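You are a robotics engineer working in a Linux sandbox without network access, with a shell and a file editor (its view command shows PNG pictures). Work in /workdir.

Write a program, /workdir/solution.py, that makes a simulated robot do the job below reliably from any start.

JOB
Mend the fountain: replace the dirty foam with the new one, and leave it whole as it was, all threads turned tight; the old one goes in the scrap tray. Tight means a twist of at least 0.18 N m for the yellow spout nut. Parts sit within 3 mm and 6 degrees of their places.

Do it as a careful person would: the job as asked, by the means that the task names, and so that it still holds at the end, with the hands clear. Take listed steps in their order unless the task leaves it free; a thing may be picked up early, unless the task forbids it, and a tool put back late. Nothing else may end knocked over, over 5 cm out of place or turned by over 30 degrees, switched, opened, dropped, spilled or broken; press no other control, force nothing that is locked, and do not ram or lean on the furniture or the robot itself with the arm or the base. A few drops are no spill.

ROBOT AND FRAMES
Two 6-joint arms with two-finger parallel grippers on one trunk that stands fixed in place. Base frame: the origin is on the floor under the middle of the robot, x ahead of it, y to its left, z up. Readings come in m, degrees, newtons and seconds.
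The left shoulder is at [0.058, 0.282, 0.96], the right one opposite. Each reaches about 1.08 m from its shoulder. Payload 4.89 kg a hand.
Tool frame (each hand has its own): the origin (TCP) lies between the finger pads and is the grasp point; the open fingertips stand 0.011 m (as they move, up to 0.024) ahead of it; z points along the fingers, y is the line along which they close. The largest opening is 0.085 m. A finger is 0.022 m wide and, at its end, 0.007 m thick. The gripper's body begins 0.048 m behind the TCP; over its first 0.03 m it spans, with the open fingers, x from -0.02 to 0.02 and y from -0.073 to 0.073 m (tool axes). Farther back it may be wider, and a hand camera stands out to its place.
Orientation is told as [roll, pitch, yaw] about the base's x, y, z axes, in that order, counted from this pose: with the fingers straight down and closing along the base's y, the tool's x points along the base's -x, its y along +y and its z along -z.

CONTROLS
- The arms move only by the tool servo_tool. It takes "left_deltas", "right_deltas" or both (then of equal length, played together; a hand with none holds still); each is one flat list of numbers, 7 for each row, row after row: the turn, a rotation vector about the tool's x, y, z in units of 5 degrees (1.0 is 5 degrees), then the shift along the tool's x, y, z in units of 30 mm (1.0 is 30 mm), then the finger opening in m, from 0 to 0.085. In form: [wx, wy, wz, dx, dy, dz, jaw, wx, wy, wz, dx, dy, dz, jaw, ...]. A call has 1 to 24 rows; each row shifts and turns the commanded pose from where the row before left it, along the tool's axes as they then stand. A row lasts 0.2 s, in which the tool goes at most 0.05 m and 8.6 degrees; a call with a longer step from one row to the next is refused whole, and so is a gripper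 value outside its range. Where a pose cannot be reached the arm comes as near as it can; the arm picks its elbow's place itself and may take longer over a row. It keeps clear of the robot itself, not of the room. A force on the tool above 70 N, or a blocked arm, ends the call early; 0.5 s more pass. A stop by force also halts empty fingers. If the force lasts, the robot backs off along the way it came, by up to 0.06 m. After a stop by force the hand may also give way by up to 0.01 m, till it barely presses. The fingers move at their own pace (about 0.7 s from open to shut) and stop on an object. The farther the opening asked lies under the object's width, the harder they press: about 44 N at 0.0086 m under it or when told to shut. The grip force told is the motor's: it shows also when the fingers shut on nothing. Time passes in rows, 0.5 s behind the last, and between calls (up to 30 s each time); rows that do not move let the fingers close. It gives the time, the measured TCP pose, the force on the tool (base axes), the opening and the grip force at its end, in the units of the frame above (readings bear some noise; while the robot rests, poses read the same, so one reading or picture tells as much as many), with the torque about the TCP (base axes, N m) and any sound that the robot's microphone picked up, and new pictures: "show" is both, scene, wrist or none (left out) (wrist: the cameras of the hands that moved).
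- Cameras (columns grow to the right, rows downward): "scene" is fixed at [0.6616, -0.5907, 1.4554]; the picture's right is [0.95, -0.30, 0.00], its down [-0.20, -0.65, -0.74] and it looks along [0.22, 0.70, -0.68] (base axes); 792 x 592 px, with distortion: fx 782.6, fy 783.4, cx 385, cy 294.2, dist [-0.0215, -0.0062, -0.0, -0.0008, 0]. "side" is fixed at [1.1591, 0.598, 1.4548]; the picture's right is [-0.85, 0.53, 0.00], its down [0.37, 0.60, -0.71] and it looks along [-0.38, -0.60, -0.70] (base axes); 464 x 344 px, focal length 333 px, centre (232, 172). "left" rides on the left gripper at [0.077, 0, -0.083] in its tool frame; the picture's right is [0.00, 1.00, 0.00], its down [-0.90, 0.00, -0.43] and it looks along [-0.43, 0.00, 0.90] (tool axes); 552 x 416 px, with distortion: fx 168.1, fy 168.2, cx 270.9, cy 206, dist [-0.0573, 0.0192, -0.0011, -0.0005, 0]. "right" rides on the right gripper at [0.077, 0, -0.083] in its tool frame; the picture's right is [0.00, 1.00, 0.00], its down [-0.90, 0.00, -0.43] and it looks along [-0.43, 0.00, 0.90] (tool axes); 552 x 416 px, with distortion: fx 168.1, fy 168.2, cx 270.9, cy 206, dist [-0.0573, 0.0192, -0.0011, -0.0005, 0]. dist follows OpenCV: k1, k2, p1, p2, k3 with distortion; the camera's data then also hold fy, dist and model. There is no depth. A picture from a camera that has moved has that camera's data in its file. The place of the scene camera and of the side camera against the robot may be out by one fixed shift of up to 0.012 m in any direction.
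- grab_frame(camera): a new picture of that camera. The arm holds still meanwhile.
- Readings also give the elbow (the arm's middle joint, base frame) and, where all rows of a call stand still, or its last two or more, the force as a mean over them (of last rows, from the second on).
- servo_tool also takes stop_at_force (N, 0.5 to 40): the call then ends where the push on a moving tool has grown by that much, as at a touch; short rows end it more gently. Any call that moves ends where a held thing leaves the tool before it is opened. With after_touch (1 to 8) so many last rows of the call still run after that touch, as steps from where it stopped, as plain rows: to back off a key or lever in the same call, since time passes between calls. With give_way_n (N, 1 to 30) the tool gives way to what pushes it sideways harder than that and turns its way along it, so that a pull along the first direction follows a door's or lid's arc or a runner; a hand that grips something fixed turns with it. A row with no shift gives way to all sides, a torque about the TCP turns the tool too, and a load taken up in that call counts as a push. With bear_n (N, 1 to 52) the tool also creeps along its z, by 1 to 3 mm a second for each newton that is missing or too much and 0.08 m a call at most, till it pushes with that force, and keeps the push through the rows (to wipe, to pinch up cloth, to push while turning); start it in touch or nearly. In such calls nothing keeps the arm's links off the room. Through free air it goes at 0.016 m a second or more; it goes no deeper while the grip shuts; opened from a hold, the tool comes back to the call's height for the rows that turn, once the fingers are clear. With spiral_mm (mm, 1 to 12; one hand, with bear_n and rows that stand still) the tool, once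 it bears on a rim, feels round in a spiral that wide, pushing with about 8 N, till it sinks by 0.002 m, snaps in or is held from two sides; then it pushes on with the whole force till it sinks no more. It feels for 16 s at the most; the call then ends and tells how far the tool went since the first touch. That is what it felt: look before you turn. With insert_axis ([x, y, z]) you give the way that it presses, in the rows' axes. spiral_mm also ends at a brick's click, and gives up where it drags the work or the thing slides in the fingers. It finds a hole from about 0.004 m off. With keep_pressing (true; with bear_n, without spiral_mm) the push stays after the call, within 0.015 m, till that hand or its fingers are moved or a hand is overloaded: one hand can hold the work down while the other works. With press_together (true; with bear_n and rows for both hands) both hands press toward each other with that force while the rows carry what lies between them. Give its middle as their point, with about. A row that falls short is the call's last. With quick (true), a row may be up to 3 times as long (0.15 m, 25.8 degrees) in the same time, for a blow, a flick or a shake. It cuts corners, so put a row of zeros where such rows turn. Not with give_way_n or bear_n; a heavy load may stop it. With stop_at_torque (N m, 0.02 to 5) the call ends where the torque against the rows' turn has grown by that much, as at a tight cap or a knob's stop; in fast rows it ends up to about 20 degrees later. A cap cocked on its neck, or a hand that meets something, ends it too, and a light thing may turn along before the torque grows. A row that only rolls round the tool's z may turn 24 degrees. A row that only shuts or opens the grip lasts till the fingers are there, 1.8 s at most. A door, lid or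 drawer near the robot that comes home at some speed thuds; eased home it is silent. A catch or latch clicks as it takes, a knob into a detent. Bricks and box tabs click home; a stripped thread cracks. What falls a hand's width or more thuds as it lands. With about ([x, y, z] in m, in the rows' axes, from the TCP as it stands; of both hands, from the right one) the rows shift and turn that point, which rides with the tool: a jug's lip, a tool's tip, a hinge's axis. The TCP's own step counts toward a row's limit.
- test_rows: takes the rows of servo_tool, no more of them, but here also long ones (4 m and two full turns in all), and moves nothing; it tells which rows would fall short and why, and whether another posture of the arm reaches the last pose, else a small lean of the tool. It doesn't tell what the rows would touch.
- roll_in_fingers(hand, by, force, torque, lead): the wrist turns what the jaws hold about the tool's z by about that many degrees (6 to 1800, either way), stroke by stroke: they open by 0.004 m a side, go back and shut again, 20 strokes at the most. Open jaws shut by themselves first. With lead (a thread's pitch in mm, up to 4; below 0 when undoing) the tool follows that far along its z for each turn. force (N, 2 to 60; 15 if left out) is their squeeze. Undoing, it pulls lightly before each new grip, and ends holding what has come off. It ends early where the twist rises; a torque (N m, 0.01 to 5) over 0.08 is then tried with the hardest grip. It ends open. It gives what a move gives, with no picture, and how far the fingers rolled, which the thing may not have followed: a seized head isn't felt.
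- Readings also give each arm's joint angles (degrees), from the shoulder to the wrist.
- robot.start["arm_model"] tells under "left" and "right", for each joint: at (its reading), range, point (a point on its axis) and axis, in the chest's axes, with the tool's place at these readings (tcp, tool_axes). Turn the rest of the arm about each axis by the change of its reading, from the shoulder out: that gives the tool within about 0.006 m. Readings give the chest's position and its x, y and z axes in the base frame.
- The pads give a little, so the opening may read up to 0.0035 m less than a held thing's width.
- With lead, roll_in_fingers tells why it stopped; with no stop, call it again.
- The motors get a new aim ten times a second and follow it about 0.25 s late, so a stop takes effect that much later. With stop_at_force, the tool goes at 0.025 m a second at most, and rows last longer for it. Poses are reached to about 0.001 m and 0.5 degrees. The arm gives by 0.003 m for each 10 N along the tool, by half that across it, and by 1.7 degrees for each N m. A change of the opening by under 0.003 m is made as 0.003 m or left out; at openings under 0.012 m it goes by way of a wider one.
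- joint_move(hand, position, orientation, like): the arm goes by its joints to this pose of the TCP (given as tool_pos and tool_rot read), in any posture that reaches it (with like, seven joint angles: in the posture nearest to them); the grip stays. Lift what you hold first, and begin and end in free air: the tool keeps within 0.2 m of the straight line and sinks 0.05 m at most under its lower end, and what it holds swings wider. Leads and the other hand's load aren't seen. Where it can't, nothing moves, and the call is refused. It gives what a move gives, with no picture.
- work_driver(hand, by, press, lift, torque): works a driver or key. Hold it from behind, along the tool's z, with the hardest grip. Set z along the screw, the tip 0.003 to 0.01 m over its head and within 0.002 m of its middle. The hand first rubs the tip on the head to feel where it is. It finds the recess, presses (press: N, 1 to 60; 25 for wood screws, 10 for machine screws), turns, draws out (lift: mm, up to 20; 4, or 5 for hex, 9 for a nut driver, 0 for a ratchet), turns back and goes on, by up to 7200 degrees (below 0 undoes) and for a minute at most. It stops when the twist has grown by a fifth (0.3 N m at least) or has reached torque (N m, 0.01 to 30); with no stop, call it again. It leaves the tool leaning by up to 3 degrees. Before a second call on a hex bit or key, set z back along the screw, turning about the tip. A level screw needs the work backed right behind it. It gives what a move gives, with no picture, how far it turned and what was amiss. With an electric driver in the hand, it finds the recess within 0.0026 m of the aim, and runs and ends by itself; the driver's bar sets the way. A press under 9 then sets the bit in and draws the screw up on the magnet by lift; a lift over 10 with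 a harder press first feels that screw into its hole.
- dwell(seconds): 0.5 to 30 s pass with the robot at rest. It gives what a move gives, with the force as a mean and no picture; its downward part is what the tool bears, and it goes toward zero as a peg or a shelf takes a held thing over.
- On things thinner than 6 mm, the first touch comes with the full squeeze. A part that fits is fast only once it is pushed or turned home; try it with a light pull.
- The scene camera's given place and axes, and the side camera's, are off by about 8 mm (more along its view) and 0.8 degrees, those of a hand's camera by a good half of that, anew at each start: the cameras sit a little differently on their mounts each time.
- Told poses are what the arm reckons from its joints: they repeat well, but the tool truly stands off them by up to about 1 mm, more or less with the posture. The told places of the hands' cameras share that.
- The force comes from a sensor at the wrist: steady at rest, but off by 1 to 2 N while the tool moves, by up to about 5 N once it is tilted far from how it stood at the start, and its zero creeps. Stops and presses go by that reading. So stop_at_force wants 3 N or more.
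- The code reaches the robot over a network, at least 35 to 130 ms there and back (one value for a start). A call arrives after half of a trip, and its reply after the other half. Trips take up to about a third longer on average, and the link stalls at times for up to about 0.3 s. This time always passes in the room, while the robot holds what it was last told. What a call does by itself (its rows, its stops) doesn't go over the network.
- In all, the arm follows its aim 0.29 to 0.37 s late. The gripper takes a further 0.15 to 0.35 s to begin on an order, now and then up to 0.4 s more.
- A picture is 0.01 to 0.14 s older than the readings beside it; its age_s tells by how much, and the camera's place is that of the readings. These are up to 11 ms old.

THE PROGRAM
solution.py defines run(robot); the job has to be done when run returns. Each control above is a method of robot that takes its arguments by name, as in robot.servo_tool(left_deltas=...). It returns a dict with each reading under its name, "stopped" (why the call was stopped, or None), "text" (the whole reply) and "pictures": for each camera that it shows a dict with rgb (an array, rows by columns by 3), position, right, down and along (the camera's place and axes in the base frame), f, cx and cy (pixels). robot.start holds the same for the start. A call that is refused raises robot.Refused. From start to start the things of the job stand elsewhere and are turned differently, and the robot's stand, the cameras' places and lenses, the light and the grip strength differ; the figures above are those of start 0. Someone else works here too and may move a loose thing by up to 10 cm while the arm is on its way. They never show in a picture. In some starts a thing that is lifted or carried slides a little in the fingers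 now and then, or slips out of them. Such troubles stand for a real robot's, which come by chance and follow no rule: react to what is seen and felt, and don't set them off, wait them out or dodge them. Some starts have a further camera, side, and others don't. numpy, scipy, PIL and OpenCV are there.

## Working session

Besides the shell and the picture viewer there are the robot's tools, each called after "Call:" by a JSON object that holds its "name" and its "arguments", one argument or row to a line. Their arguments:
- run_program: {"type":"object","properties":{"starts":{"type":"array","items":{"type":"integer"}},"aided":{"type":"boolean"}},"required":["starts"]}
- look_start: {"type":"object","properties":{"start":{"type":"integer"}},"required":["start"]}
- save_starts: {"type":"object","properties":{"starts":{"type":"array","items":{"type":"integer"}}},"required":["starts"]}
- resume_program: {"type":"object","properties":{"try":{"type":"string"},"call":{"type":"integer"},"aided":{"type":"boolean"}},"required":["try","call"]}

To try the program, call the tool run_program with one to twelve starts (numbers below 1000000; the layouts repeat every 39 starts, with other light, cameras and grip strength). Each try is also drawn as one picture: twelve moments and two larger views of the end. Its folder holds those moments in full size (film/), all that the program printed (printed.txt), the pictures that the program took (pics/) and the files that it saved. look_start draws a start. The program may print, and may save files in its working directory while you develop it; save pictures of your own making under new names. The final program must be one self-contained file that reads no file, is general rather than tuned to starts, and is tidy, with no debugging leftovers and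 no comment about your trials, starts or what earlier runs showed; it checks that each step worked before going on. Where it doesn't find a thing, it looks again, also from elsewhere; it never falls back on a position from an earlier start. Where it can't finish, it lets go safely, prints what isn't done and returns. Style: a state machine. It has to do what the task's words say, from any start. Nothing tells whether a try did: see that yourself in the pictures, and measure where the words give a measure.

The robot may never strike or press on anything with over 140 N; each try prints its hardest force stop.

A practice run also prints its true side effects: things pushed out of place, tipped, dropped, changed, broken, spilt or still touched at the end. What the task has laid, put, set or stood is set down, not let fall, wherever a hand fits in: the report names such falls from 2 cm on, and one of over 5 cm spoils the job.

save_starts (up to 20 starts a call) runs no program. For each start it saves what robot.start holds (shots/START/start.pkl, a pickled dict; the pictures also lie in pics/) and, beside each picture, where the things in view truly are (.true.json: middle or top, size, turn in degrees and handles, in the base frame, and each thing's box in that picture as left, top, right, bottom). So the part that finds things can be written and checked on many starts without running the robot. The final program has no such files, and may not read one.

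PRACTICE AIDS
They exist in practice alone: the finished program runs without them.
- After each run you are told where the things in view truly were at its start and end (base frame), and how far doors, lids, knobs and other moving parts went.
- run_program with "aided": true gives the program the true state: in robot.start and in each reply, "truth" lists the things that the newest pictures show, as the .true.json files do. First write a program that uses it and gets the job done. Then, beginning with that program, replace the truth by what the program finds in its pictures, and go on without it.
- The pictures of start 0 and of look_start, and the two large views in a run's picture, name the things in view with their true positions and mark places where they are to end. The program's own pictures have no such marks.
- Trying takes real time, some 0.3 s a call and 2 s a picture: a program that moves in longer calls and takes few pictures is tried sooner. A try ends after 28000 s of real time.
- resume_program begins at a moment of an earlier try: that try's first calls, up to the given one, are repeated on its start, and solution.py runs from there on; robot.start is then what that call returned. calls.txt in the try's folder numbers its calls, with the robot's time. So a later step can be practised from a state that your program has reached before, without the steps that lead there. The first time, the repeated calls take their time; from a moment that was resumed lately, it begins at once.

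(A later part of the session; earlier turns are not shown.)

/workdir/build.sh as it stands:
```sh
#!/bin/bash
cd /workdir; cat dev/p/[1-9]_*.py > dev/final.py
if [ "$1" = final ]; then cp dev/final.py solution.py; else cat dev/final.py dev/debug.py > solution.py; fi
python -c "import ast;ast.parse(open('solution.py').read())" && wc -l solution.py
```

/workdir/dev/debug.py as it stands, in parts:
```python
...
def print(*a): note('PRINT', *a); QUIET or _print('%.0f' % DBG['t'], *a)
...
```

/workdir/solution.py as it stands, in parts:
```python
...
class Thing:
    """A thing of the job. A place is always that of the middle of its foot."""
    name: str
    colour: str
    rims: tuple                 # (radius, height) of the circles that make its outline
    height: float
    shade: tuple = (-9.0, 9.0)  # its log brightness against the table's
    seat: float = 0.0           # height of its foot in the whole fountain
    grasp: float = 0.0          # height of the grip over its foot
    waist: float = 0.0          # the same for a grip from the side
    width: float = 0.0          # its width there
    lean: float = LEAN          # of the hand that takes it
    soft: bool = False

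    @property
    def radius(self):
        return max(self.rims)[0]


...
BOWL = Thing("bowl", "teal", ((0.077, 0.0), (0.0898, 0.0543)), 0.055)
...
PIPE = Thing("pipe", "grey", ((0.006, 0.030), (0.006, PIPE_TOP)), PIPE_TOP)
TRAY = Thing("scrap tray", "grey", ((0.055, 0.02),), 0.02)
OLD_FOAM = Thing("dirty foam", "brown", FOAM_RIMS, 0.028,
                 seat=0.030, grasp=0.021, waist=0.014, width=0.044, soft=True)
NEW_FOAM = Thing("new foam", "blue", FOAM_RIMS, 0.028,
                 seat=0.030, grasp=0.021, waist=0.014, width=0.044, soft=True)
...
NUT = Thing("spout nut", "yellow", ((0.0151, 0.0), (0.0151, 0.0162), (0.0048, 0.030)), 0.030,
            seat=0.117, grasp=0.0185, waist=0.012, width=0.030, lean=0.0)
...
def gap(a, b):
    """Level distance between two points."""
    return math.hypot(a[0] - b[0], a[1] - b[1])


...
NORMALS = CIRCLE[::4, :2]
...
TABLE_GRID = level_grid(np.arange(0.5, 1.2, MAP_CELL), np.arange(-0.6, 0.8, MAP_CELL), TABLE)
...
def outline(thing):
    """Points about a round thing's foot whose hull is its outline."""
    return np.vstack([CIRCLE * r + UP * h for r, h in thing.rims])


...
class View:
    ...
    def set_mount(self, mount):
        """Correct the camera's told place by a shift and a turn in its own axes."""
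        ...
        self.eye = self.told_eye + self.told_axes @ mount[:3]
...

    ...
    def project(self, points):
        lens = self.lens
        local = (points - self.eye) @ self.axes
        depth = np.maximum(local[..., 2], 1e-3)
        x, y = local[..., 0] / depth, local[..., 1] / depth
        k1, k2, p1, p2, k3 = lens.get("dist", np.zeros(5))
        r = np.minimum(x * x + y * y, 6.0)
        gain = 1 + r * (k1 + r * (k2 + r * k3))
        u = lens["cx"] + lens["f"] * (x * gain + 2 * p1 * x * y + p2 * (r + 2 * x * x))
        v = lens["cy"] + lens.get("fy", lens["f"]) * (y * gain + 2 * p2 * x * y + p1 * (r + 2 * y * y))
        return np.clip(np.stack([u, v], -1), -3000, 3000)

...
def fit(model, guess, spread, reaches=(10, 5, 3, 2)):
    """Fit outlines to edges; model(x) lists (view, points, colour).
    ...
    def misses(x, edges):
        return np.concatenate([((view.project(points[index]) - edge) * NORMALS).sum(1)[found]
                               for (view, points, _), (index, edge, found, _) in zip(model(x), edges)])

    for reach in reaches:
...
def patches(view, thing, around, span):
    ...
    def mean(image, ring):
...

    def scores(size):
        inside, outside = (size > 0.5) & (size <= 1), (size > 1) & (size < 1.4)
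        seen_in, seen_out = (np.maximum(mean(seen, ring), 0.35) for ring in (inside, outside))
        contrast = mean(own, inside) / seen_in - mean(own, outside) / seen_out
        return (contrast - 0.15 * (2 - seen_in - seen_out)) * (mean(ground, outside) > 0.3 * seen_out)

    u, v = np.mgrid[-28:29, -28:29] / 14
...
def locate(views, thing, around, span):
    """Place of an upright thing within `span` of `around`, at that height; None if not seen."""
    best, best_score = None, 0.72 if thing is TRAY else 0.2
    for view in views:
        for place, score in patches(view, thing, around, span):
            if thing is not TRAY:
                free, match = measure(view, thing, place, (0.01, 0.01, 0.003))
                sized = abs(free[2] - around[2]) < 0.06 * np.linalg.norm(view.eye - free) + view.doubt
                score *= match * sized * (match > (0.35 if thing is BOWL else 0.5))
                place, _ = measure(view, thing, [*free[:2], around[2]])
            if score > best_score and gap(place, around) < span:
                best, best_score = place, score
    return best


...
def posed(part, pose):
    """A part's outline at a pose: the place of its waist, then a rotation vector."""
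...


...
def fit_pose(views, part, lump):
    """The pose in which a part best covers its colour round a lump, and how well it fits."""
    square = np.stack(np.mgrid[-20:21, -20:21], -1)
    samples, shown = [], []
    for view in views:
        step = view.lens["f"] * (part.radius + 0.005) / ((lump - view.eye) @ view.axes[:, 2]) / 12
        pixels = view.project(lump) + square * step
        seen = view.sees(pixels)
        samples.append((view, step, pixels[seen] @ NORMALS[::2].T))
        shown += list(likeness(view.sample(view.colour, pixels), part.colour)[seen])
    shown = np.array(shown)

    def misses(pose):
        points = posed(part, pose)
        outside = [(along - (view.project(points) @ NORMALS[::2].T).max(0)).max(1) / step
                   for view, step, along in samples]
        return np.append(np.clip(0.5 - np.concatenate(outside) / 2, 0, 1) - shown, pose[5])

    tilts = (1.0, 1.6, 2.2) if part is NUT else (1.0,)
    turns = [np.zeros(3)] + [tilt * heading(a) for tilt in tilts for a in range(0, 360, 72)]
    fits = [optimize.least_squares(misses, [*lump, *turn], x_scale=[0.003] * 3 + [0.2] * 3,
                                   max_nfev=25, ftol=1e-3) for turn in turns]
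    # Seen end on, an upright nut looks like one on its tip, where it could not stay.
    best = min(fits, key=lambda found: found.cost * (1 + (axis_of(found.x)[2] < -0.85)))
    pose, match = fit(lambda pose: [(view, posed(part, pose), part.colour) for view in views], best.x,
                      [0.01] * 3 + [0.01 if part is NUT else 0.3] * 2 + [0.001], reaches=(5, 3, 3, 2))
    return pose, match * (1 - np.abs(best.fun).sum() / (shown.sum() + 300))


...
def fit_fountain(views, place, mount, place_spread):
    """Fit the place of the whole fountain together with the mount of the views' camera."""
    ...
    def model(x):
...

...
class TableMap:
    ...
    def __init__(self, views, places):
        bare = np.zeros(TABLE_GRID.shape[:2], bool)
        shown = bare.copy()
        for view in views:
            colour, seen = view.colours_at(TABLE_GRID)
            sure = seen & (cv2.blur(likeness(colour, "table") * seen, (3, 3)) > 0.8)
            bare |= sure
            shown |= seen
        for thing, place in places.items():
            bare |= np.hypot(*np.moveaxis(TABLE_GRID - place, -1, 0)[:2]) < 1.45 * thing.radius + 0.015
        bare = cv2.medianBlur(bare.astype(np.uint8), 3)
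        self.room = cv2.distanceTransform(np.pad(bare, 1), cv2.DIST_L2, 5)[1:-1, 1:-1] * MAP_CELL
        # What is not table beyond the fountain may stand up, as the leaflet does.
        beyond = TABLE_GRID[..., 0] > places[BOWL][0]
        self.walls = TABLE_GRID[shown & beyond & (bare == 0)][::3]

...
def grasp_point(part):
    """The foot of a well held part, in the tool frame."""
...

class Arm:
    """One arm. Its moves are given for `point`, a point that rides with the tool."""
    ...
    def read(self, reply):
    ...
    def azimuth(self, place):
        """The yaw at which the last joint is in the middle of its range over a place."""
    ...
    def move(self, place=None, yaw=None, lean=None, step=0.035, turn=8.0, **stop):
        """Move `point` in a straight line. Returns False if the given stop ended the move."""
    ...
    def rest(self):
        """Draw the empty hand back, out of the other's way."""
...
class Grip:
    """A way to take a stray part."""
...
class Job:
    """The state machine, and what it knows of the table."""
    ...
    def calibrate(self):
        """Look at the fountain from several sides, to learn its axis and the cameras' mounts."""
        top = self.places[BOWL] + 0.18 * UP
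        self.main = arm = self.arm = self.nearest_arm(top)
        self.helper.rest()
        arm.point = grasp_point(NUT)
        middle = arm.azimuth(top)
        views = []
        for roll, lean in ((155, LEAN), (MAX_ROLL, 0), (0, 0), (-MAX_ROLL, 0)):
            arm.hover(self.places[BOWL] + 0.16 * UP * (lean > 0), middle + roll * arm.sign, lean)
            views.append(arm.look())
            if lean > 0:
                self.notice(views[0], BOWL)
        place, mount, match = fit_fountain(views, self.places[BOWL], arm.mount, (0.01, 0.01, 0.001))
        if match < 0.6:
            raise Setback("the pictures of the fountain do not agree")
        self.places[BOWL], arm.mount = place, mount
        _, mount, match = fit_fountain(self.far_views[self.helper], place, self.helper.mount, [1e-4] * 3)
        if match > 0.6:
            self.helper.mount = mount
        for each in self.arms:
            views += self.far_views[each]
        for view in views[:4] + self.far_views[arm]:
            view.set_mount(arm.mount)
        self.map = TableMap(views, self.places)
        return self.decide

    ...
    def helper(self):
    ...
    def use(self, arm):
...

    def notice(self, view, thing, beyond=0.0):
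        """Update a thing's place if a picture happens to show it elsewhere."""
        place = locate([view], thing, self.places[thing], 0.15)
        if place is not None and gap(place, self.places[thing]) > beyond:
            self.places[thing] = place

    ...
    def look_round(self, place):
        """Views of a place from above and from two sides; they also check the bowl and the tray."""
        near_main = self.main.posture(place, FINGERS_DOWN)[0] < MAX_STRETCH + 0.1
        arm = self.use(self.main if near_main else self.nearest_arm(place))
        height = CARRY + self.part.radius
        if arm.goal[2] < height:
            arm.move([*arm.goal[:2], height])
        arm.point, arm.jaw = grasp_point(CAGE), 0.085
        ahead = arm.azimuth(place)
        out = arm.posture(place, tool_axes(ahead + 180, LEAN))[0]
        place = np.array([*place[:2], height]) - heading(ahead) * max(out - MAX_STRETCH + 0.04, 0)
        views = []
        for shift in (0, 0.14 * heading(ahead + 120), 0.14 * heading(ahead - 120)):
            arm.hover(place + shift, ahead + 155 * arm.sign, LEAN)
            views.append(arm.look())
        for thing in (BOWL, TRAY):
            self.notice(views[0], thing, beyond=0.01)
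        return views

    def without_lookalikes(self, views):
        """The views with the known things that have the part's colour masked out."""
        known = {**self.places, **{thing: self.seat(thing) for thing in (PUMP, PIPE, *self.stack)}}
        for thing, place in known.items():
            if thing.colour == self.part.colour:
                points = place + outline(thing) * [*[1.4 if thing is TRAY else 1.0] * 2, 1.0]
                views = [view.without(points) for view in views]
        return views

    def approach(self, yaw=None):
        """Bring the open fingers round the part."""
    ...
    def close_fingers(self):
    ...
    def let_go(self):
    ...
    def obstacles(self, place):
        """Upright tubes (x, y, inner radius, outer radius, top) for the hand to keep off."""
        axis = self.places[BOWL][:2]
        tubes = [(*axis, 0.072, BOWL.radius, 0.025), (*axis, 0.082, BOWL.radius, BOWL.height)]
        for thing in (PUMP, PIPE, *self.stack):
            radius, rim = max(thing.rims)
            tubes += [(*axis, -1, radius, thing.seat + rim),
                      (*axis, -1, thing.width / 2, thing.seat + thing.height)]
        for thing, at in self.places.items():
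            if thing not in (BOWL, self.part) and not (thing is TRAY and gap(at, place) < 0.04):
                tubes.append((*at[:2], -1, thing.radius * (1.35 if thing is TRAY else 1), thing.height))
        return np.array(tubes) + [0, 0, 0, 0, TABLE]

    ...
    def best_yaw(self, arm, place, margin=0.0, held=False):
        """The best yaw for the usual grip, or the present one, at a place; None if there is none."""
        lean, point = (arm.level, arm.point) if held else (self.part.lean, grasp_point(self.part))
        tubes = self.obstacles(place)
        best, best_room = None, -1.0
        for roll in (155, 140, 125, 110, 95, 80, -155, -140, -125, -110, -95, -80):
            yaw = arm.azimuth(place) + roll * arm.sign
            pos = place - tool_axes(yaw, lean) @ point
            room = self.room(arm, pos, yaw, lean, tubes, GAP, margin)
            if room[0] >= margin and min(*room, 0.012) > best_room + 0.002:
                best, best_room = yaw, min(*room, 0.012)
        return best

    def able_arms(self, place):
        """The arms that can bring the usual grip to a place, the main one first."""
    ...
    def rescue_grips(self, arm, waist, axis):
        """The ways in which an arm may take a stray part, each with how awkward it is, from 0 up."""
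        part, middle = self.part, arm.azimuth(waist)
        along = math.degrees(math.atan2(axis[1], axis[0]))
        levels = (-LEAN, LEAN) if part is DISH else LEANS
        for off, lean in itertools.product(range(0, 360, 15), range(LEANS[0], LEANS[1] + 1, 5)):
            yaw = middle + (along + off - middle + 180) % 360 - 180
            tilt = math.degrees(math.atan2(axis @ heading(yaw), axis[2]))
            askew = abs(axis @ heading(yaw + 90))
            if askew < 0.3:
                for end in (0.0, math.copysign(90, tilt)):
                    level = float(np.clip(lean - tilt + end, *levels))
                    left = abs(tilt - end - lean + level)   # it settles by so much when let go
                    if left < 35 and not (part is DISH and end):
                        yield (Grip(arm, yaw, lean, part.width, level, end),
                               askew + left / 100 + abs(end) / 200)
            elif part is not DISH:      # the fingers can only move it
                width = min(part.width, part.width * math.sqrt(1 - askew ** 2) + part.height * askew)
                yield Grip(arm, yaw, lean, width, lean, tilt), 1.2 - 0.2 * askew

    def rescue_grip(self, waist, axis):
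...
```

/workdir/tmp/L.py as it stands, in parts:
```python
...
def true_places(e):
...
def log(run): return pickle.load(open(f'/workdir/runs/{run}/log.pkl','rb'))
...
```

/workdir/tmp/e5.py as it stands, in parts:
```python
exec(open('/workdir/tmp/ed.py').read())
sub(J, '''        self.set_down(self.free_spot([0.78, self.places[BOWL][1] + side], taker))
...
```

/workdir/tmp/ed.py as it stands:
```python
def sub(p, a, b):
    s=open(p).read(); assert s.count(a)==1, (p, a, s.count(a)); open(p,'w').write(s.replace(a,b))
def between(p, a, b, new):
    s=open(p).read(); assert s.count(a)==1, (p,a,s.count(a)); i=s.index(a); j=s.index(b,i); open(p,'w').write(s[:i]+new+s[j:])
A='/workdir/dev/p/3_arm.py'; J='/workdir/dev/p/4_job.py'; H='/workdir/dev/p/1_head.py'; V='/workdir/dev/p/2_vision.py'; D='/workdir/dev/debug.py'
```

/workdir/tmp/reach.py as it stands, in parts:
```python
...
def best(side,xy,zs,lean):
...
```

```bash
cd /workdir && python - <<'EOF'
exec(open('/workdir/tmp/ed.py').read())
sub(V, '''        u = lens["cx"] + lens["f"] * (x * gain + 2 * p1 * x * y + p2 * (r + 2 * x * x))
        v = lens["cy"] + lens.get("fy", lens["f"]) * (y * gain + 2 * p2 * x * y + p1 * (r + 2 * y * y))
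''', '''        fx, fy = lens["f"], lens.get("fy", lens["f"])
        u = lens["cx"] + fx * (x * gain + 2 * p1 * x * y + p2 * (r + 2 * x * x))
        v = lens["cy"] + fy * (y * gain + 2 * p2 * x * y + p1 * (r + 2 * y * y))
''')
sub(V, '''        return np.concatenate([((view.project(points[index]) - edge) * NORMALS).sum(1)[found]
                               for (view, points, _), (index, edge, found, _) in zip(model(x), edges)])
''', '''        pairs = zip(model(x), edges)
        return np.concatenate([((view.project(points[index]) - edge) * NORMALS).sum(1)[found]
                               for (view, points, _), (index, edge, found, _) in pairs])
''')
sub(V, '''        return (contrast - 0.15 * (2 - seen_in - seen_out)) * (mean(ground, outside) > 0.3 * seen_out)
''', '''        on_ground = mean(ground, outside) > 0.3 * seen_out
        return (contrast - 0.15 * (2 - seen_in - seen_out)) * on_ground
''')
sub(V, '''                sized = abs(free[2] - around[2]) < 0.06 * np.linalg.norm(view.eye - free) + view.doubt
''', '''                leeway = 0.06 * np.linalg.norm(view.eye - free) + view.doubt
                sized = abs(free[2] - around[2]) < leeway
''')
sub(V, '''    pose, match = fit(lambda pose: [(view, posed(part, pose), part.colour) for view in views], best.x,
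                      [0.01] * 3 + [0.01 if part is NUT else 0.3] * 2 + [0.001], reaches=(5, 3, 3, 2))
''', '''    spread = [0.01] * 3 + [0.01 if part is NUT else 0.3] * 2 + [0.001]
    pose, match = fit(lambda pose: [(view, posed(part, pose), part.colour) for view in views],
                      best.x, spread, reaches=(5, 3, 3, 2))
''')
sub(V, '''            bare |= np.hypot(*np.moveaxis(TABLE_GRID - place, -1, 0)[:2]) < 1.45 * thing.radius + 0.015
''', '''            away = np.linalg.norm((TABLE_GRID - place)[..., :2], axis=-1)
            bare |= away < 1.45 * thing.radius + 0.015      # known things are kept off otherwise
''')
sub(J, '''        _, mount, match = fit_fountain(self.far_views[self.helper], place, self.helper.mount, [1e-4] * 3)
        if match > 0.6:
            self.helper.mount = mount
        for each in self.arms:
            views += self.far_views[each]
        for view in views[:4] + self.far_views[arm]:
            view.set_mount(arm.mount)
        self.map''', '''        _, mount, match = fit_fountain(self.far_views[helper], place, helper.mount, [1e-4] * 3)
        if match > 0.6:
            helper.mount = mount
        views = ([view.set_mount(arm.mount) for view in views + self.far_views[arm]]
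                 + [view.set_mount(helper.mount) for view in self.far_views[helper]])
        for thing in (NEW_FOAM, TRAY):
            self.notice(views[4:], thing, 0.05)
        self.map''')
sub(J, '''        self.helper.rest()
        arm.point = grasp_point(NUT)
''', '''        helper = self.helper
        helper.rest()
        arm.point = grasp_point(NUT)
''')
sub(J, "self.notice(views[0], BOWL)", "self.notice(views, BOWL, 0.15)")
sub(J, "self.notice(views[0], thing, beyond=0.01)", "self.notice(views[:1], thing, 0.15, beyond=0.01)")
sub(J, '''    def notice(self, view, thing, beyond=0.0):
        """Update a thing's place if a picture happens to show it elsewhere."""
        place = locate([view], thing, self.places[thing], 0.15)
''', '''    def notice(self, views, thing, span, beyond=0.0):
        """Update a thing's place if the pictures happen to show it elsewhere within a span."""
        place = locate(views, thing, self.places[thing], span)
''')
sub(J, '''                tubes.append((*at[:2], -1, thing.radius * (1.35 if thing is TRAY else 1), thing.height))
''', '''                tubes.append((*at[:2], -1, thing.radius * thing.corners, thing.height))
''')
sub(J, "points = place + outline(thing) * [*[1.4 if thing is TRAY else 1.0] * 2, 1.0]", "points = place + outline(thing) * [thing.corners, thing.corners, 1.0]")
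sub(H, '''    soft: bool = False
''', '''    soft: bool = False
    corners: float = 1.0        # how far the corners of a square thing reach, in radii
''')
sub(H, '((0.055, 0.02),), 0.02)', '((0.055, 0.02),), 0.02, corners=1.38)')
sub(J, '"""The best yaw for the usual grip, or the present one, at a place; None if there is none."""', '"""The best yaw at a place for the usual grip, or for the present one; or None."""')
sub(J, '"""The ways in which an arm may take a stray part, each with how awkward it is, from 0 up."""', '"""The ways in which an arm may take a stray part, each with how awkward it is."""')
sub(J, '''                width = min(part.width, part.width * math.sqrt(1 - askew ** 2) + part.height * askew)
                yield Grip(arm, yaw, lean, width, lean, tilt), 1.2 - 0.2 * askew
''', '''                width = part.width * math.sqrt(1 - askew ** 2) + part.height * askew
                yield Grip(arm, yaw, lean, min(width, part.width), lean, tilt), 1.2 - 0.2 * askew
''')
EOF
./build.sh final; awk 'length>100' solution.py; cat > tmp/reloc.py <<'EOF'
exec(open('/workdir/tmp/L.py').read())
import os
E=[]
for run in sorted(os.listdir('/workdir/runs')):
    if run[:3] not in ('017','022','025','026'): continue
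    L=log(run); sv=[e for e in L[:8] if 'survey' in e['tag']]
    if len(sv)!=2: continue
    true={c:next((e['mount'] for e in L[::-1] if e['cam']==c and e['mount'].any()),None) for c in ('left','right')}
    tp={}
    for e in sv: tp.update(true_places(e))
    pl=L[2]['places']; vs=[view(e,true[e['cam']]) for e in sv if true[e['cam']] is not None]
    r=[]
    for t in (NEW_FOAM,TRAY):
        p=locate(vs,t,pl[t.name],0.05); r+=[gap(pl[t.name],tp[t])*1000,np.nan if p is None else gap(p,tp[t])*1000]
    E.append(r)
E=np.array(E); print(np.nanmean(E,0),np.nanmax(E,0),np.isnan(E).sum(0),len(E))
j=Job.__new__(Job); j.part=OLD_FOAM; j.stack=[]
class M: walls=np.zeros((0,3))
j.map=M; j.arms=[]
for sg,side in ((1,'left'),(-1,'right')):
    arm=Arm.__new__(Arm); arm.sign=sg; arm.side=side; arm.base=np.array([0.06,0.42*sg,0.96]); j.arms.append(arm)
j.main=j.arms[0]
for y in (-0.26,-0.11,-0.06,0.0,0.05):
    j.places={BOWL:np.array([0.85,0.3,0.74])}
    print(y,max(x for x in np.arange(0.8,1.2,0.005) if j.able_arms(np.array([x,y,0.74]))))
EOF
cd tmp; python reloc.py
```

```text
1332 solution.py
[4.89 1.68 4.73 2.83] [12.28  3.11 11.08  5.99] [0 0 0 0] 31
-0.26 1.0600000000000003
-0.11 1.0250000000000004
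-0.06 1.0050000000000003
0.0 0.9800000000000002
0.05 0.9900000000000002
```

```bash
cd /workdir && ./build.sh && cd tmp && python mock.py 2>&1 | awk '{print ($0 ~ /fountain is whole/) ? "ok" : $0}' | sort | uniq -c; cd .. && ./build.sh final && rm -rf dev/p_v3 && cp -r dev/p dev/p_v3 && grep -c DEBUG solution.py
```

```text
1409 solution.py
     39 ok
1332 solution.py
0
```

Call:
{"name": "run_program", "arguments": {
  "starts": [3116,4000,4007,4014,4021,4028,4035,4042,4049,4056,4063,4070]
}}

```text
start 3116: the program ran to its end; ended at 694 s after 402 calls; force stops 0; side effects: none; picture: runs/027_start3116/film.png
truly, at the start (base frame, m): dog fountain bowl middle [0.816, 0.212, 0.806], turned -27.0 degrees; new foam middle [0.905, -0.003, 0.754], turned 90.0 degrees; white strainer cage middle [0.816, 0.212, 0.787], turned -27.0 degrees; cream drinking dish middle [0.816, 0.212, 0.842], turned -27.0 degrees; yellow spout nut middle [0.816, 0.212, 0.872], turned -27.0 degrees; dirty foam middle [0.816, 0.212, 0.784], turned -27.0 degrees; scrap tray top [0.915, -0.16, 0.744], turned -90.0 degrees
truly, at the end (base frame, m): dog fountain bowl middle [0.815, 0.214, 0.806], turned -29.0 degrees; new foam middle [0.815, 0.214, 0.784], turned 103.0 degrees; white strainer cage middle [0.816, 0.214, 0.787], turned -29.0 degrees; black carbon cartridge middle [0.816, 0.214, 0.816], turned -29.0 degrees; cream drinking dish middle [0.816, 0.214, 0.842], turned -28.0 degrees; yellow spout nut middle [0.815, 0.214, 0.872], turned 67.0 degrees; dirty foam middle [0.917, -0.159, 0.758], turned -59.0 degrees; scrap tray top [0.915, -0.16, 0.744], turned -90.0 degrees
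lift: the dirty foam is not in the fingers as it was
lift: the dirty foam is not in the fingers as it was
The fountain is whole and tight, and the dirty foam is in the tray.

start 4000: the program ran to its end; ended at 604 s after 347 calls; force stops 0; side effects: none; picture: runs/027_start4000/film.png
truly, at the start (base frame, m): dog fountain bowl middle [0.861, 0.27, 0.806], turned -88.0 degrees; new foam middle [0.832, 0.03, 0.754], turned 179.0 degrees; white strainer cage middle [0.861, 0.27, 0.787], turned -88.0 degrees; cream drinking dish middle [0.861, 0.27, 0.842], turned -88.0 degrees; yellow spout nut middle [0.861, 0.27, 0.872], turned -88.0 degrees; dirty foam middle [0.861, 0.27, 0.784], turned -88.0 degrees; scrap tray top [0.965, -0.11, 0.744], turned -90.0 degrees
truly, at the end (base frame, m): dog fountain bowl middle [0.861, 0.27, 0.806], turned -88.0 degrees; new foam middle [0.861, 0.27, 0.784], turned -170.0 degrees; white strainer cage middle [0.861, 0.27, 0.787], turned -89.0 degrees; black carbon cartridge middle [0.861, 0.269, 0.816], turned -88.0 degrees; cream drinking dish middle [0.861, 0.27, 0.842], turned -88.0 degrees; yellow spout nut middle [0.861, 0.27, 0.872], turned 3.0 degrees; dirty foam middle [0.963, -0.109, 0.758], turned -118.0 degrees; scrap tray top [0.965, -0.11, 0.744], turned -90.0 degrees
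The fountain is whole and tight, and the dirty foam is in the tray.

start 4007: the program ran to its end; ended at 643 s after 369 calls; force stops 0; side effects: none; picture: runs/027_start4007/film.png
truly, at the start (base frame, m): dog fountain bowl middle [0.863, 0.168, 0.806], turned -73.0 degrees; new foam middle [0.94, -0.005, 0.754], turned -16.0 degrees; white strainer cage middle [0.863, 0.168, 0.787], turned -73.0 degrees; black carbon cartridge middle [0.863, 0.168, 0.816], turned -73.0 degrees; cream drinking dish middle [0.863, 0.168, 0.842], turned -73.0 degrees; yellow spout nut middle [0.863, 0.168, 0.872], turned -73.0 degrees; dirty foam middle [0.863, 0.168, 0.784], turned -73.0 degrees; scrap tray top [0.834, -0.139, 0.744], turned 84.0 degrees; scrap tray middle [0.834, -0.139, 0.75], turned 84.0 degrees
truly, at the end (base frame, m): dog fountain bowl middle [0.862, 0.167, 0.806], turned -72.0 degrees; new foam middle [0.863, 0.168, 0.784], turned 2.0 degrees; white strainer cage middle [0.863, 0.167, 0.787], turned -71.0 degrees; black carbon cartridge middle [0.863, 0.167, 0.816], turned -70.0 degrees; cream drinking dish middle [0.863, 0.168, 0.842], turned -70.0 degrees; yellow spout nut middle [0.862, 0.167, 0.872], turned 22.0 degrees; dirty foam middle [0.833, -0.14, 0.758], turned -89.0 degrees; scrap tray top [0.834, -0.139, 0.744], turned 84.0 degrees
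pick: the new foam has been moved
The fountain is whole and tight, and the dirty foam is in the tray.

start 4014: the program ran to its end; ended at 652 s after 365 calls; force stops 0; side effects: none; picture: runs/027_start4014/film.png
truly, at the start (base frame, m): dog fountain bowl middle [0.835, 0.006, 0.806], turned -111.0 degrees; new foam middle [0.731, -0.204, 0.754], turned -87.0 degrees; white strainer cage middle [0.835, 0.006, 0.787], turned -111.0 degrees; black carbon cartridge middle [0.835, 0.006, 0.816], turned -111.0 degrees; cream drinking dish middle [0.835, 0.006, 0.842], turned -111.0 degrees; yellow spout nut middle [0.835, 0.006, 0.872], turned -111.0 degrees; dirty foam middle [0.835, 0.006, 0.784], turned -111.0 degrees; scrap tray top [0.915, -0.26, 0.744], turned -90.0 degrees
truly, at the end (base frame, m): dog fountain bowl middle [0.835, 0.006, 0.806], turned -111.0 degrees; new foam middle [0.835, 0.007, 0.784], turned -81.0 degrees; white strainer cage middle [0.836, 0.006, 0.787], turned -113.0 degrees; black carbon cartridge middle [0.835, 0.006, 0.816], turned -114.0 degrees; cream drinking dish middle [0.836, 0.006, 0.842], turned -115.0 degrees; yellow spout nut middle [0.835, 0.006, 0.872], turned 20.0 degrees; dirty foam middle [0.915, -0.26, 0.758], turned -129.0 degrees; scrap tray top [0.915, -0.26, 0.744], turned -90.0 degrees
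The fountain is whole and tight, and the dirty foam is in the tray.

start 4021: the program ran to its end; ended at 616 s after 345 calls; force stops 0; side effects: none; picture: runs/027_start4021/film.png
truly, at the start (base frame, m): dog fountain bowl middle [0.909, 0.203, 0.806], turned -64.0 degrees; new foam middle [0.725, 0.013, 0.754], turned -140.0 degrees; white strainer cage middle [0.909, 0.203, 0.787], turned -64.0 degrees; black carbon cartridge middle [0.909, 0.203, 0.816], turned -64.0 degrees; cream drinking dish middle [0.909, 0.203, 0.842], turned -64.0 degrees; yellow spout nut middle [0.909, 0.203, 0.872], turned -64.0 degrees; dirty foam middle [0.909, 0.203, 0.784], turned -64.0 degrees; scrap tray top [0.965, -0.11, 0.744], turned -90.0 degrees
truly, at the end (base frame, m): dog fountain bowl middle [0.908, 0.203, 0.806], turned -64.0 degrees; new foam middle [0.909, 0.202, 0.784], turned -125.0 degrees; white strainer cage middle [0.909, 0.203, 0.787], turned -67.0 degrees; black carbon cartridge middle [0.909, 0.203, 0.816], turned -66.0 degrees; cream drinking dish middle [0.909, 0.202, 0.842], turned -64.0 degrees; yellow spout nut middle [0.908, 0.203, 0.872], turned 34.0 degrees; dirty foam middle [0.964, -0.113, 0.758], turned -90.0 degrees; scrap tray top [0.965, -0.11, 0.744], turned -90.0 degrees
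The fountain is whole and tight, and the dirty foam is in the tray.

start 4028: the program ran to its end; ended at 602 s after 339 calls; force stops 0; side effects: none; picture: runs/027_start4028/film.png
truly, at the start (base frame, m): dog fountain bowl middle [0.921, 0.222, 0.806], turned -82.0 degrees; new foam middle [0.78, 0.138, 0.754], turned -6.0 degrees; white strainer cage middle [0.921, 0.222, 0.787], turned -82.0 degrees; black carbon cartridge middle [0.921, 0.222, 0.816], turned -82.0 degrees; cream drinking dish middle [0.921, 0.222, 0.842], turned -82.0 degrees; yellow spout nut middle [0.921, 0.222, 0.872], turned -82.0 degrees; dirty foam middle [0.921, 0.222, 0.784], turned -82.0 degrees; scrap tray top [0.858, 0.028, 0.744], turned -92.0 degrees; scrap tray middle [0.858, 0.028, 0.75], turned -92.0 degrees
truly, at the end (base frame, m): dog fountain bowl middle [0.921, 0.221, 0.806], turned -82.0 degrees; new foam middle [0.921, 0.221, 0.784], turned 7.0 degrees; white strainer cage middle [0.92, 0.221, 0.787], turned -77.0 degrees; black carbon cartridge middle [0.921, 0.221, 0.816], turned -80.0 degrees; cream drinking dish middle [0.921, 0.221, 0.842], turned -89.0 degrees; yellow spout nut middle [0.921, 0.221, 0.872], turned 6.0 degrees; dirty foam middle [0.857, 0.029, 0.758], turned -83.0 degrees; scrap tray top [0.858, 0.028, 0.744], turned -92.0 degrees
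pick: the dish has been moved
The fountain is whole and tight, and the dirty foam is in the tray.

start 4035: the program ran to its end; ended at 572 s after 333 calls; force stops 0; side effects: none; picture: runs/027_start4035/film.png
truly, at the start (base frame, m): dog fountain bowl middle [0.861, 0.168, 0.806], turned -70.0 degrees; new foam middle [0.662, 0.052, 0.754], turned 11.0 degrees; white strainer cage middle [0.861, 0.168, 0.787], turned -70.0 degrees; black carbon cartridge middle [0.861, 0.168, 0.816], turned -70.0 degrees; cream drinking dish middle [0.861, 0.168, 0.842], turned -70.0 degrees; yellow spout nut middle [0.861, 0.168, 0.872], turned -70.0 degrees; dirty foam middle [0.861, 0.168, 0.784], turned -70.0 degrees; scrap tray top [0.915, -0.06, 0.744], turned -90.0 degrees
truly, at the end (base frame, m): dog fountain bowl middle [0.861, 0.168, 0.806], turned -70.0 degrees; new foam middle [0.861, 0.168, 0.784], turned 23.0 degrees; white strainer cage middle [0.862, 0.168, 0.787], turned -69.0 degrees; black carbon cartridge middle [0.86, 0.168, 0.816], turned -69.0 degrees; cream drinking dish middle [0.861, 0.169, 0.842], turned -69.0 degrees; yellow spout nut middle [0.861, 0.168, 0.872], turned 26.0 degrees; dirty foam middle [0.917, -0.06, 0.758], turned -82.0 degrees; scrap tray top [0.915, -0.06, 0.744], turned -90.0 degrees
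The fountain is whole and tight, and the dirty foam is in the tray.

start 4042: the program ran to its end; ended at 615 s after 347 calls; force stops 0; side effects: none; picture: runs/027_start4042/film.png
truly, at the start (base frame, m): dog fountain bowl middle [0.909, 0.166, 0.806], turned -139.0 degrees; new foam middle [0.849, -0.076, 0.754], turned -79.0 degrees; white strainer cage middle [0.909, 0.166, 0.787], turned -139.0 degrees; black carbon cartridge middle [0.909, 0.166, 0.816], turned -139.0 degrees; cream drinking dish middle [0.909, 0.166, 0.842], turned -139.0 degrees; yellow spout nut middle [0.909, 0.166, 0.872], turned -139.0 degrees; dirty foam middle [0.909, 0.166, 0.784], turned -139.0 degrees; scrap tray top [0.965, -0.11, 0.744], turned -90.0 degrees
truly, at the end (base frame, m): dog fountain bowl middle [0.907, 0.166, 0.806], turned -137.0 degrees; new foam middle [0.907, 0.166, 0.784], turned -67.0 degrees; white strainer cage middle [0.906, 0.166, 0.787], turned -137.0 degrees; black carbon cartridge middle [0.907, 0.166, 0.816], turned -138.0 degrees; cream drinking dish middle [0.907, 0.166, 0.842], turned -137.0 degrees; yellow spout nut middle [0.907, 0.166, 0.872], turned -41.0 degrees; dirty foam middle [0.965, -0.112, 0.758], turned -166.0 degrees; scrap tray top [0.965, -0.11, 0.744], turned -90.0 degrees
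The fountain is whole and tight, and the dirty foam is in the tray.

start 4049: the program ran to its end; ended at 665 s after 388 calls; force stops 0; side effects: none; picture: runs/027_start4049/film.png
truly, at the start (base frame, m): dog fountain bowl middle [0.792, 0.166, 0.806], turned -150.0 degrees; new foam middle [0.745, -0.074, 0.754], turned 100.0 degrees; white strainer cage middle [0.792, 0.166, 0.787], turned -150.0 degrees; cream drinking dish middle [0.792, 0.166, 0.842], turned -150.0 degrees; yellow spout nut middle [0.792, 0.166, 0.872], turned -150.0 degrees; dirty foam middle [0.792, 0.166, 0.784], turned -150.0 degrees; scrap tray top [0.915, -0.21, 0.744], turned -90.0 degrees; scrap tray middle [0.915, -0.21, 0.75], turned -90.0 degrees
truly, at the end (base frame, m): dog fountain bowl middle [0.792, 0.166, 0.806], turned -150.0 degrees; new foam middle [0.793, 0.166, 0.784], turned 111.0 degrees; white strainer cage middle [0.793, 0.167, 0.787], turned -148.0 degrees; black carbon cartridge middle [0.792, 0.166, 0.816], turned -146.0 degrees; cream drinking dish middle [0.793, 0.167, 0.842], turned -142.0 degrees; yellow spout nut middle [0.792, 0.166, 0.872], turned -54.0 degrees; dirty foam middle [0.913, -0.208, 0.758], turned -167.0 degrees; scrap tray top [0.915, -0.21, 0.744], turned -90.0 degrees
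lift: the left arm stopped: stopped in row 8 (left hand): the held thing left the tool; the commanded pose is now the measured one
pick: the cartridge has been moved
The fountain is whole and tight, and the dirty foam is in the tray.

start 4056: the program ran to its end; ended at 626 s after 359 calls; force stops 0; side effects: none; picture: runs/027_start4056/film.png
truly, at the start (base frame, m): dog fountain bowl middle [0.757, 0.059, 0.806], turned -96.0 degrees; new foam middle [0.934, 0.197, 0.754], turned 178.0 degrees; white strainer cage middle [0.757, 0.059, 0.787], turned -96.0 degrees; black carbon cartridge middle [0.757, 0.059, 0.816], turned -96.0 degrees; cream drinking dish middle [0.757, 0.059, 0.842], turned -96.0 degrees; yellow spout nut middle [0.757, 0.059, 0.872], turned -96.0 degrees; dirty foam middle [0.757, 0.059, 0.784], turned -96.0 degrees; scrap tray top [0.915, -0.16, 0.744], turned -90.0 degrees
truly, at the end (base frame, m): dog fountain bowl middle [0.757, 0.058, 0.806], turned -96.0 degrees; new foam middle [0.757, 0.059, 0.784], turned 173.0 degrees; white strainer cage middle [0.758, 0.059, 0.787], turned -95.0 degrees; black carbon cartridge middle [0.758, 0.059, 0.816], turned -94.0 degrees; cream drinking dish middle [0.757, 0.058, 0.842], turned -94.0 degrees; yellow spout nut middle [0.757, 0.058, 0.872], turned -10.0 degrees; dirty foam middle [0.913, -0.16, 0.758], turned -112.0 degrees; scrap tray top [0.915, -0.16, 0.744], turned -90.0 degrees
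pick: the dirty foam has been moved
The fountain is whole and tight, and the dirty foam is in the tray.

start 4063: the program ran to its end; ended at 656 s after 351 calls; force stops 0; side effects: none; picture: runs/027_start4063/film.png
truly, at the start (base frame, m): dog fountain bowl middle [0.901, 0.127, 0.806], turned -77.0 degrees; new foam middle [0.786, -0.028, 0.754], turned -132.0 degrees; white strainer cage middle [0.901, 0.127, 0.787], turned -77.0 degrees; black carbon cartridge middle [0.901, 0.127, 0.816], turned -77.0 degrees; cream drinking dish middle [0.901, 0.127, 0.842], turned -77.0 degrees; yellow spout nut middle [0.901, 0.127, 0.872], turned -77.0 degrees; dirty foam middle [0.901, 0.127, 0.784], turned -77.0 degrees; scrap tray top [0.965, -0.11, 0.744], turned -90.0 degrees
truly, at the end (base frame, m): dog fountain bowl middle [0.901, 0.127, 0.806], turned -77.0 degrees; new foam middle [0.901, 0.127, 0.784], turned -117.0 degrees; white strainer cage middle [0.901, 0.127, 0.787], turned -75.0 degrees; black carbon cartridge middle [0.901, 0.127, 0.816], turned -74.0 degrees; cream drinking dish middle [0.902, 0.127, 0.842], turned -73.0 degrees; yellow spout nut middle [0.901, 0.127, 0.872], turned 16.0 degrees; dirty foam middle [0.964, -0.109, 0.758], turned -93.0 degrees; scrap tray top [0.965, -0.11, 0.744], turned -90.0 degrees
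The fountain is whole and tight, and the dirty foam is in the tray.

start 4070: the program ran to its end; ended at 623 s after 366 calls; force stops 0; side effects: none; picture: runs/027_start4070/film.png
truly, at the start (base frame, m): dog fountain bowl middle [0.876, 0.216, 0.806], turned -109.0 degrees; new foam middle [0.852, 0.03, 0.754], turned 35.0 degrees; white strainer cage middle [0.876, 0.216, 0.787], turned -109.0 degrees; black carbon cartridge middle [0.876, 0.216, 0.816], turned -109.0 degrees; cream drinking dish middle [0.876, 0.216, 0.842], turned -109.0 degrees; yellow spout nut middle [0.876, 0.216, 0.872], turned -109.0 degrees; dirty foam middle [0.876, 0.216, 0.784], turned -109.0 degrees; scrap tray top [0.965, -0.16, 0.744], turned -90.0 degrees; scrap tray middle [0.965, -0.16, 0.75], turned -90.0 degrees
truly, at the end (base frame, m): dog fountain bowl middle [0.876, 0.217, 0.806], turned -109.0 degrees; new foam middle [0.876, 0.217, 0.784], turned 43.0 degrees; white strainer cage middle [0.875, 0.217, 0.787], turned -106.0 degrees; black carbon cartridge middle [0.876, 0.217, 0.816], turned -106.0 degrees; cream drinking dish middle [0.876, 0.217, 0.842], turned -107.0 degrees; yellow spout nut middle [0.876, 0.217, 0.872], turned -16.0 degrees; dirty foam middle [0.966, -0.159, 0.758], turned -139.0 degrees; scrap tray top [0.965, -0.16, 0.744], turned -90.0 degrees
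The fountain is whole and tight, and the dirty foam is in the tray.
```

```bash
cd /workdir/runs/027_start3116 && ls . pics | head -20; ls pics/*.png | wc -l; sed -n '135,200p' calls.txt | cut -c1-110 | grep -n grab
```

```text
.:
calls.txt
film
film.png
pics
printed.txt
solution.py

pics:
000_left.json
000_left.png
000_right.json
000_right.png
000_scene.json
000_scene.png
000_side.json
000_side.png
003_left.json
003_left.png
004_right.json
73
10:144 263.3 s grab_frame
11:145 263.4 s grab_frame
17:151 269.4 s grab_frame
20:154 272.6 s grab_frame
23:157 276.3 s grab_frame
25:159 278.5 s grab_frame
36:170 298.9 s grab_frame
37:171 299.0 s grab_frame
43:177 305.0 s grab_frame
46:180 308.1 s grab_frame
49:183 311.8 s grab_frame
51:185 314.0 s grab_frame
61:195 333.7 s grab_frame
64:198 337.3 s grab_frame
```

View /workdir/runs/027_start4049/film.png

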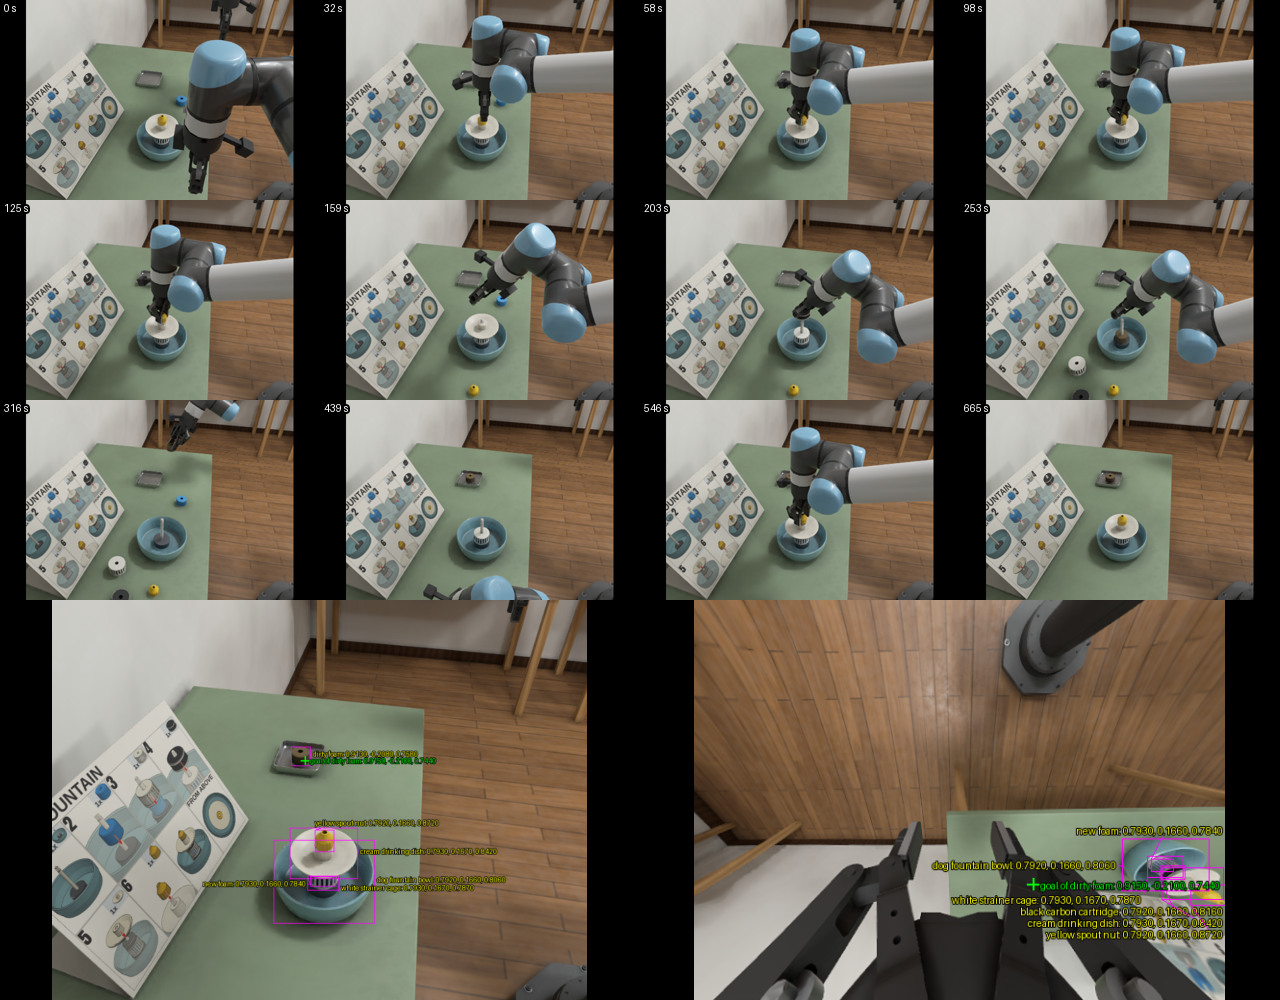

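```bash
cd /workdir/runs/027_start3116 && ls pics | grep -E '^1[3-9][0-9].*png' | tr '\n' ' '; python - <<'EOF'
import cv2,glob,numpy as np
fs=sorted(f for f in glob.glob('pics/*.png') if 134<=int(f[5:8])<=200)
sel=[f for f in fs if int(f[5:8]) in (144,145,151,159,170,177,185,195)] or fs[:8]
o=[]
for f in sel:
    im=cv2.imread(f)[110:380,140:410]; cv2.putText(im,f[5:-4],(4,16),0,0.55,(0,0,255),2); o.append(im)
while len(o)%4:o.append(o[0]*0)
cv2.imwrite('/workdir/tmp/a.png',np.vstack([np.hstack(o[i:i+4]) for i in range(0,len(o),4)]))
EOF
sed -n '137,147p' calls.txt
```

```text
135_left.png 139_left.png 148_left.png 152_left.png 158_left.png 162_left.png 175_left.png 176_left.png 183_left.png 186_left.png 189_left.png 191_left.png 137 250.7 s servo_tool
138 252.2 s servo_tool
139 253.5 s servo_tool
140 254.8 s servo_tool
141 256.8 s servo_tool
142 262.3 s servo_tool
143 263.2 s servo_tool
144 263.3 s grab_frame
145 263.4 s grab_frame
146 264.5 s dwell
147 265.8 s servo_tool
```

View /workdir/tmp/a.png

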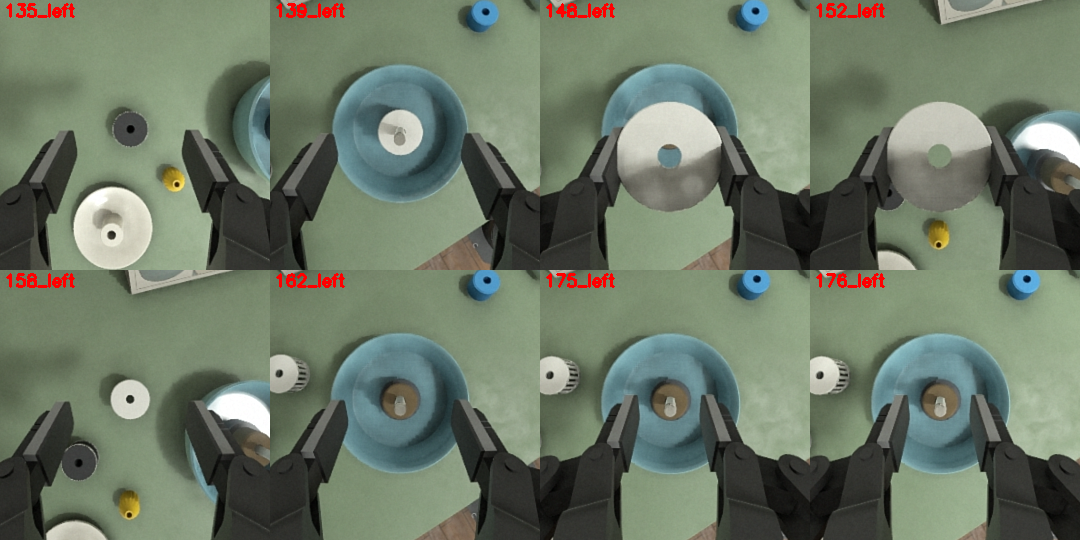

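```bash
cd /workdir && cat > dev/exp4.py <<'EOF'

_finish = Job.finish
def finish(self):
    arm = self.use(self.main); middle = arm.azimuth(self.places[BOWL])
    self.approach(middle - 20); slack = arm.twist; self.close_fingers(); T = []
    for k in range(26):
        arm.move(yaw=arm.yaw + 2); T.append(round(arm.twist - slack, 2))
    print('BREAKAWAY', T); self.let_go()
    return _finish(self)
Job.finish = finish
EOF
./build.sh && cat dev/exp4.py >> solution.py
```

```text
1409 solution.py
```

Call:
{"name": "run_program", "arguments": {
  "starts": [3116,4014],
  "aided": true
}}

```text
start 3116: the program ran to its end; ended at 656 s after 376 calls; force stops 0; side effects: none; picture: runs/028_start3116/film.png
truly, at the start (base frame, m): dog fountain bowl middle [0.816, 0.212, 0.806], turned -27.0 degrees; new foam middle [0.905, -0.003, 0.754], turned 90.0 degrees; white strainer cage middle [0.816, 0.212, 0.787], turned -27.0 degrees; cream drinking dish middle [0.816, 0.212, 0.842], turned -27.0 degrees; yellow spout nut middle [0.816, 0.212, 0.872], turned -27.0 degrees; dirty foam middle [0.816, 0.212, 0.784], turned -27.0 degrees; scrap tray top [0.915, -0.16, 0.744], turned -90.0 degrees
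truly, at the end (base frame, m): dog fountain bowl middle [0.815, 0.212, 0.806], turned -27.0 degrees; new foam middle [0.815, 0.212, 0.784], turned 104.0 degrees; white strainer cage middle [0.816, 0.212, 0.787], turned -28.0 degrees; black carbon cartridge middle [0.816, 0.212, 0.816], turned -27.0 degrees; cream drinking dish middle [0.816, 0.212, 0.842], turned -26.0 degrees; yellow spout nut middle [0.815, 0.212, 0.872], turned 120.0 degrees; dirty foam middle [0.916, -0.16, 0.758], turned -58.0 degrees; scrap tray top [0.915, -0.16, 0.744], turned -90.0 degrees
649 BREAKAWAY [-0.16, -0.17, -0.18, -0.22, -0.19, -0.15, -0.16, -0.12, -0.1, -0.09, -0.09, -0.06, -0.08, -0.08, -0.07, -0.06, -0.05, -0.06, -0.02, -0.07, -0.04, -0.03, -0.04, -0.05, -0.05, -0.06]
656 The fountain is whole and tight, and the dirty foam is in the tray.

start 4014: the program ran to its end; ended at 696 s after 405 calls; force stops 0; side effects: none; picture: runs/028_start4014/film.png
truly, at the start (base frame, m): dog fountain bowl middle [0.835, 0.006, 0.806], turned -111.0 degrees; new foam middle [0.731, -0.204, 0.754], turned -87.0 degrees; white strainer cage middle [0.835, 0.006, 0.787], turned -111.0 degrees; black carbon cartridge middle [0.835, 0.006, 0.816], turned -111.0 degrees; cream drinking dish middle [0.835, 0.006, 0.842], turned -111.0 degrees; yellow spout nut middle [0.835, 0.006, 0.872], turned -111.0 degrees; dirty foam middle [0.835, 0.006, 0.784], turned -111.0 degrees; scrap tray top [0.915, -0.26, 0.744], turned -90.0 degrees
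truly, at the end (base frame, m): dog fountain bowl middle [0.835, 0.006, 0.806], turned -111.0 degrees; new foam middle [0.835, 0.005, 0.784], turned -75.0 degrees; white strainer cage middle [0.835, 0.006, 0.787], turned -112.0 degrees; black carbon cartridge middle [0.835, 0.005, 0.816], turned -113.0 degrees; cream drinking dish middle [0.835, 0.005, 0.842], turned -100.0 degrees; yellow spout nut middle [0.835, 0.006, 0.872], turned 32.0 degrees; dirty foam middle [0.915, -0.259, 0.758], turned -130.0 degrees; scrap tray top [0.915, -0.26, 0.744], turned -90.0 degrees
406 lift: the left arm stopped: stopped in row 5 (left hand): the held thing left the tool; the commanded pose is now the measured one
458 pick: the dish has been moved
688 BREAKAWAY [-0.18, -0.29, -0.25, -0.17, -0.17, -0.12, -0.19, -0.03, -0.1, -0.1, -0.07, -0.08, -0.07, -0.09, -0.06, -0.05, -0.03, -0.04, -0.04, -0.05, -0.06, -0.03, -0.05, -0.03, -0.04, -0.04]
696 The fountain is whole and tight, and the dirty foam is in the tray.
```

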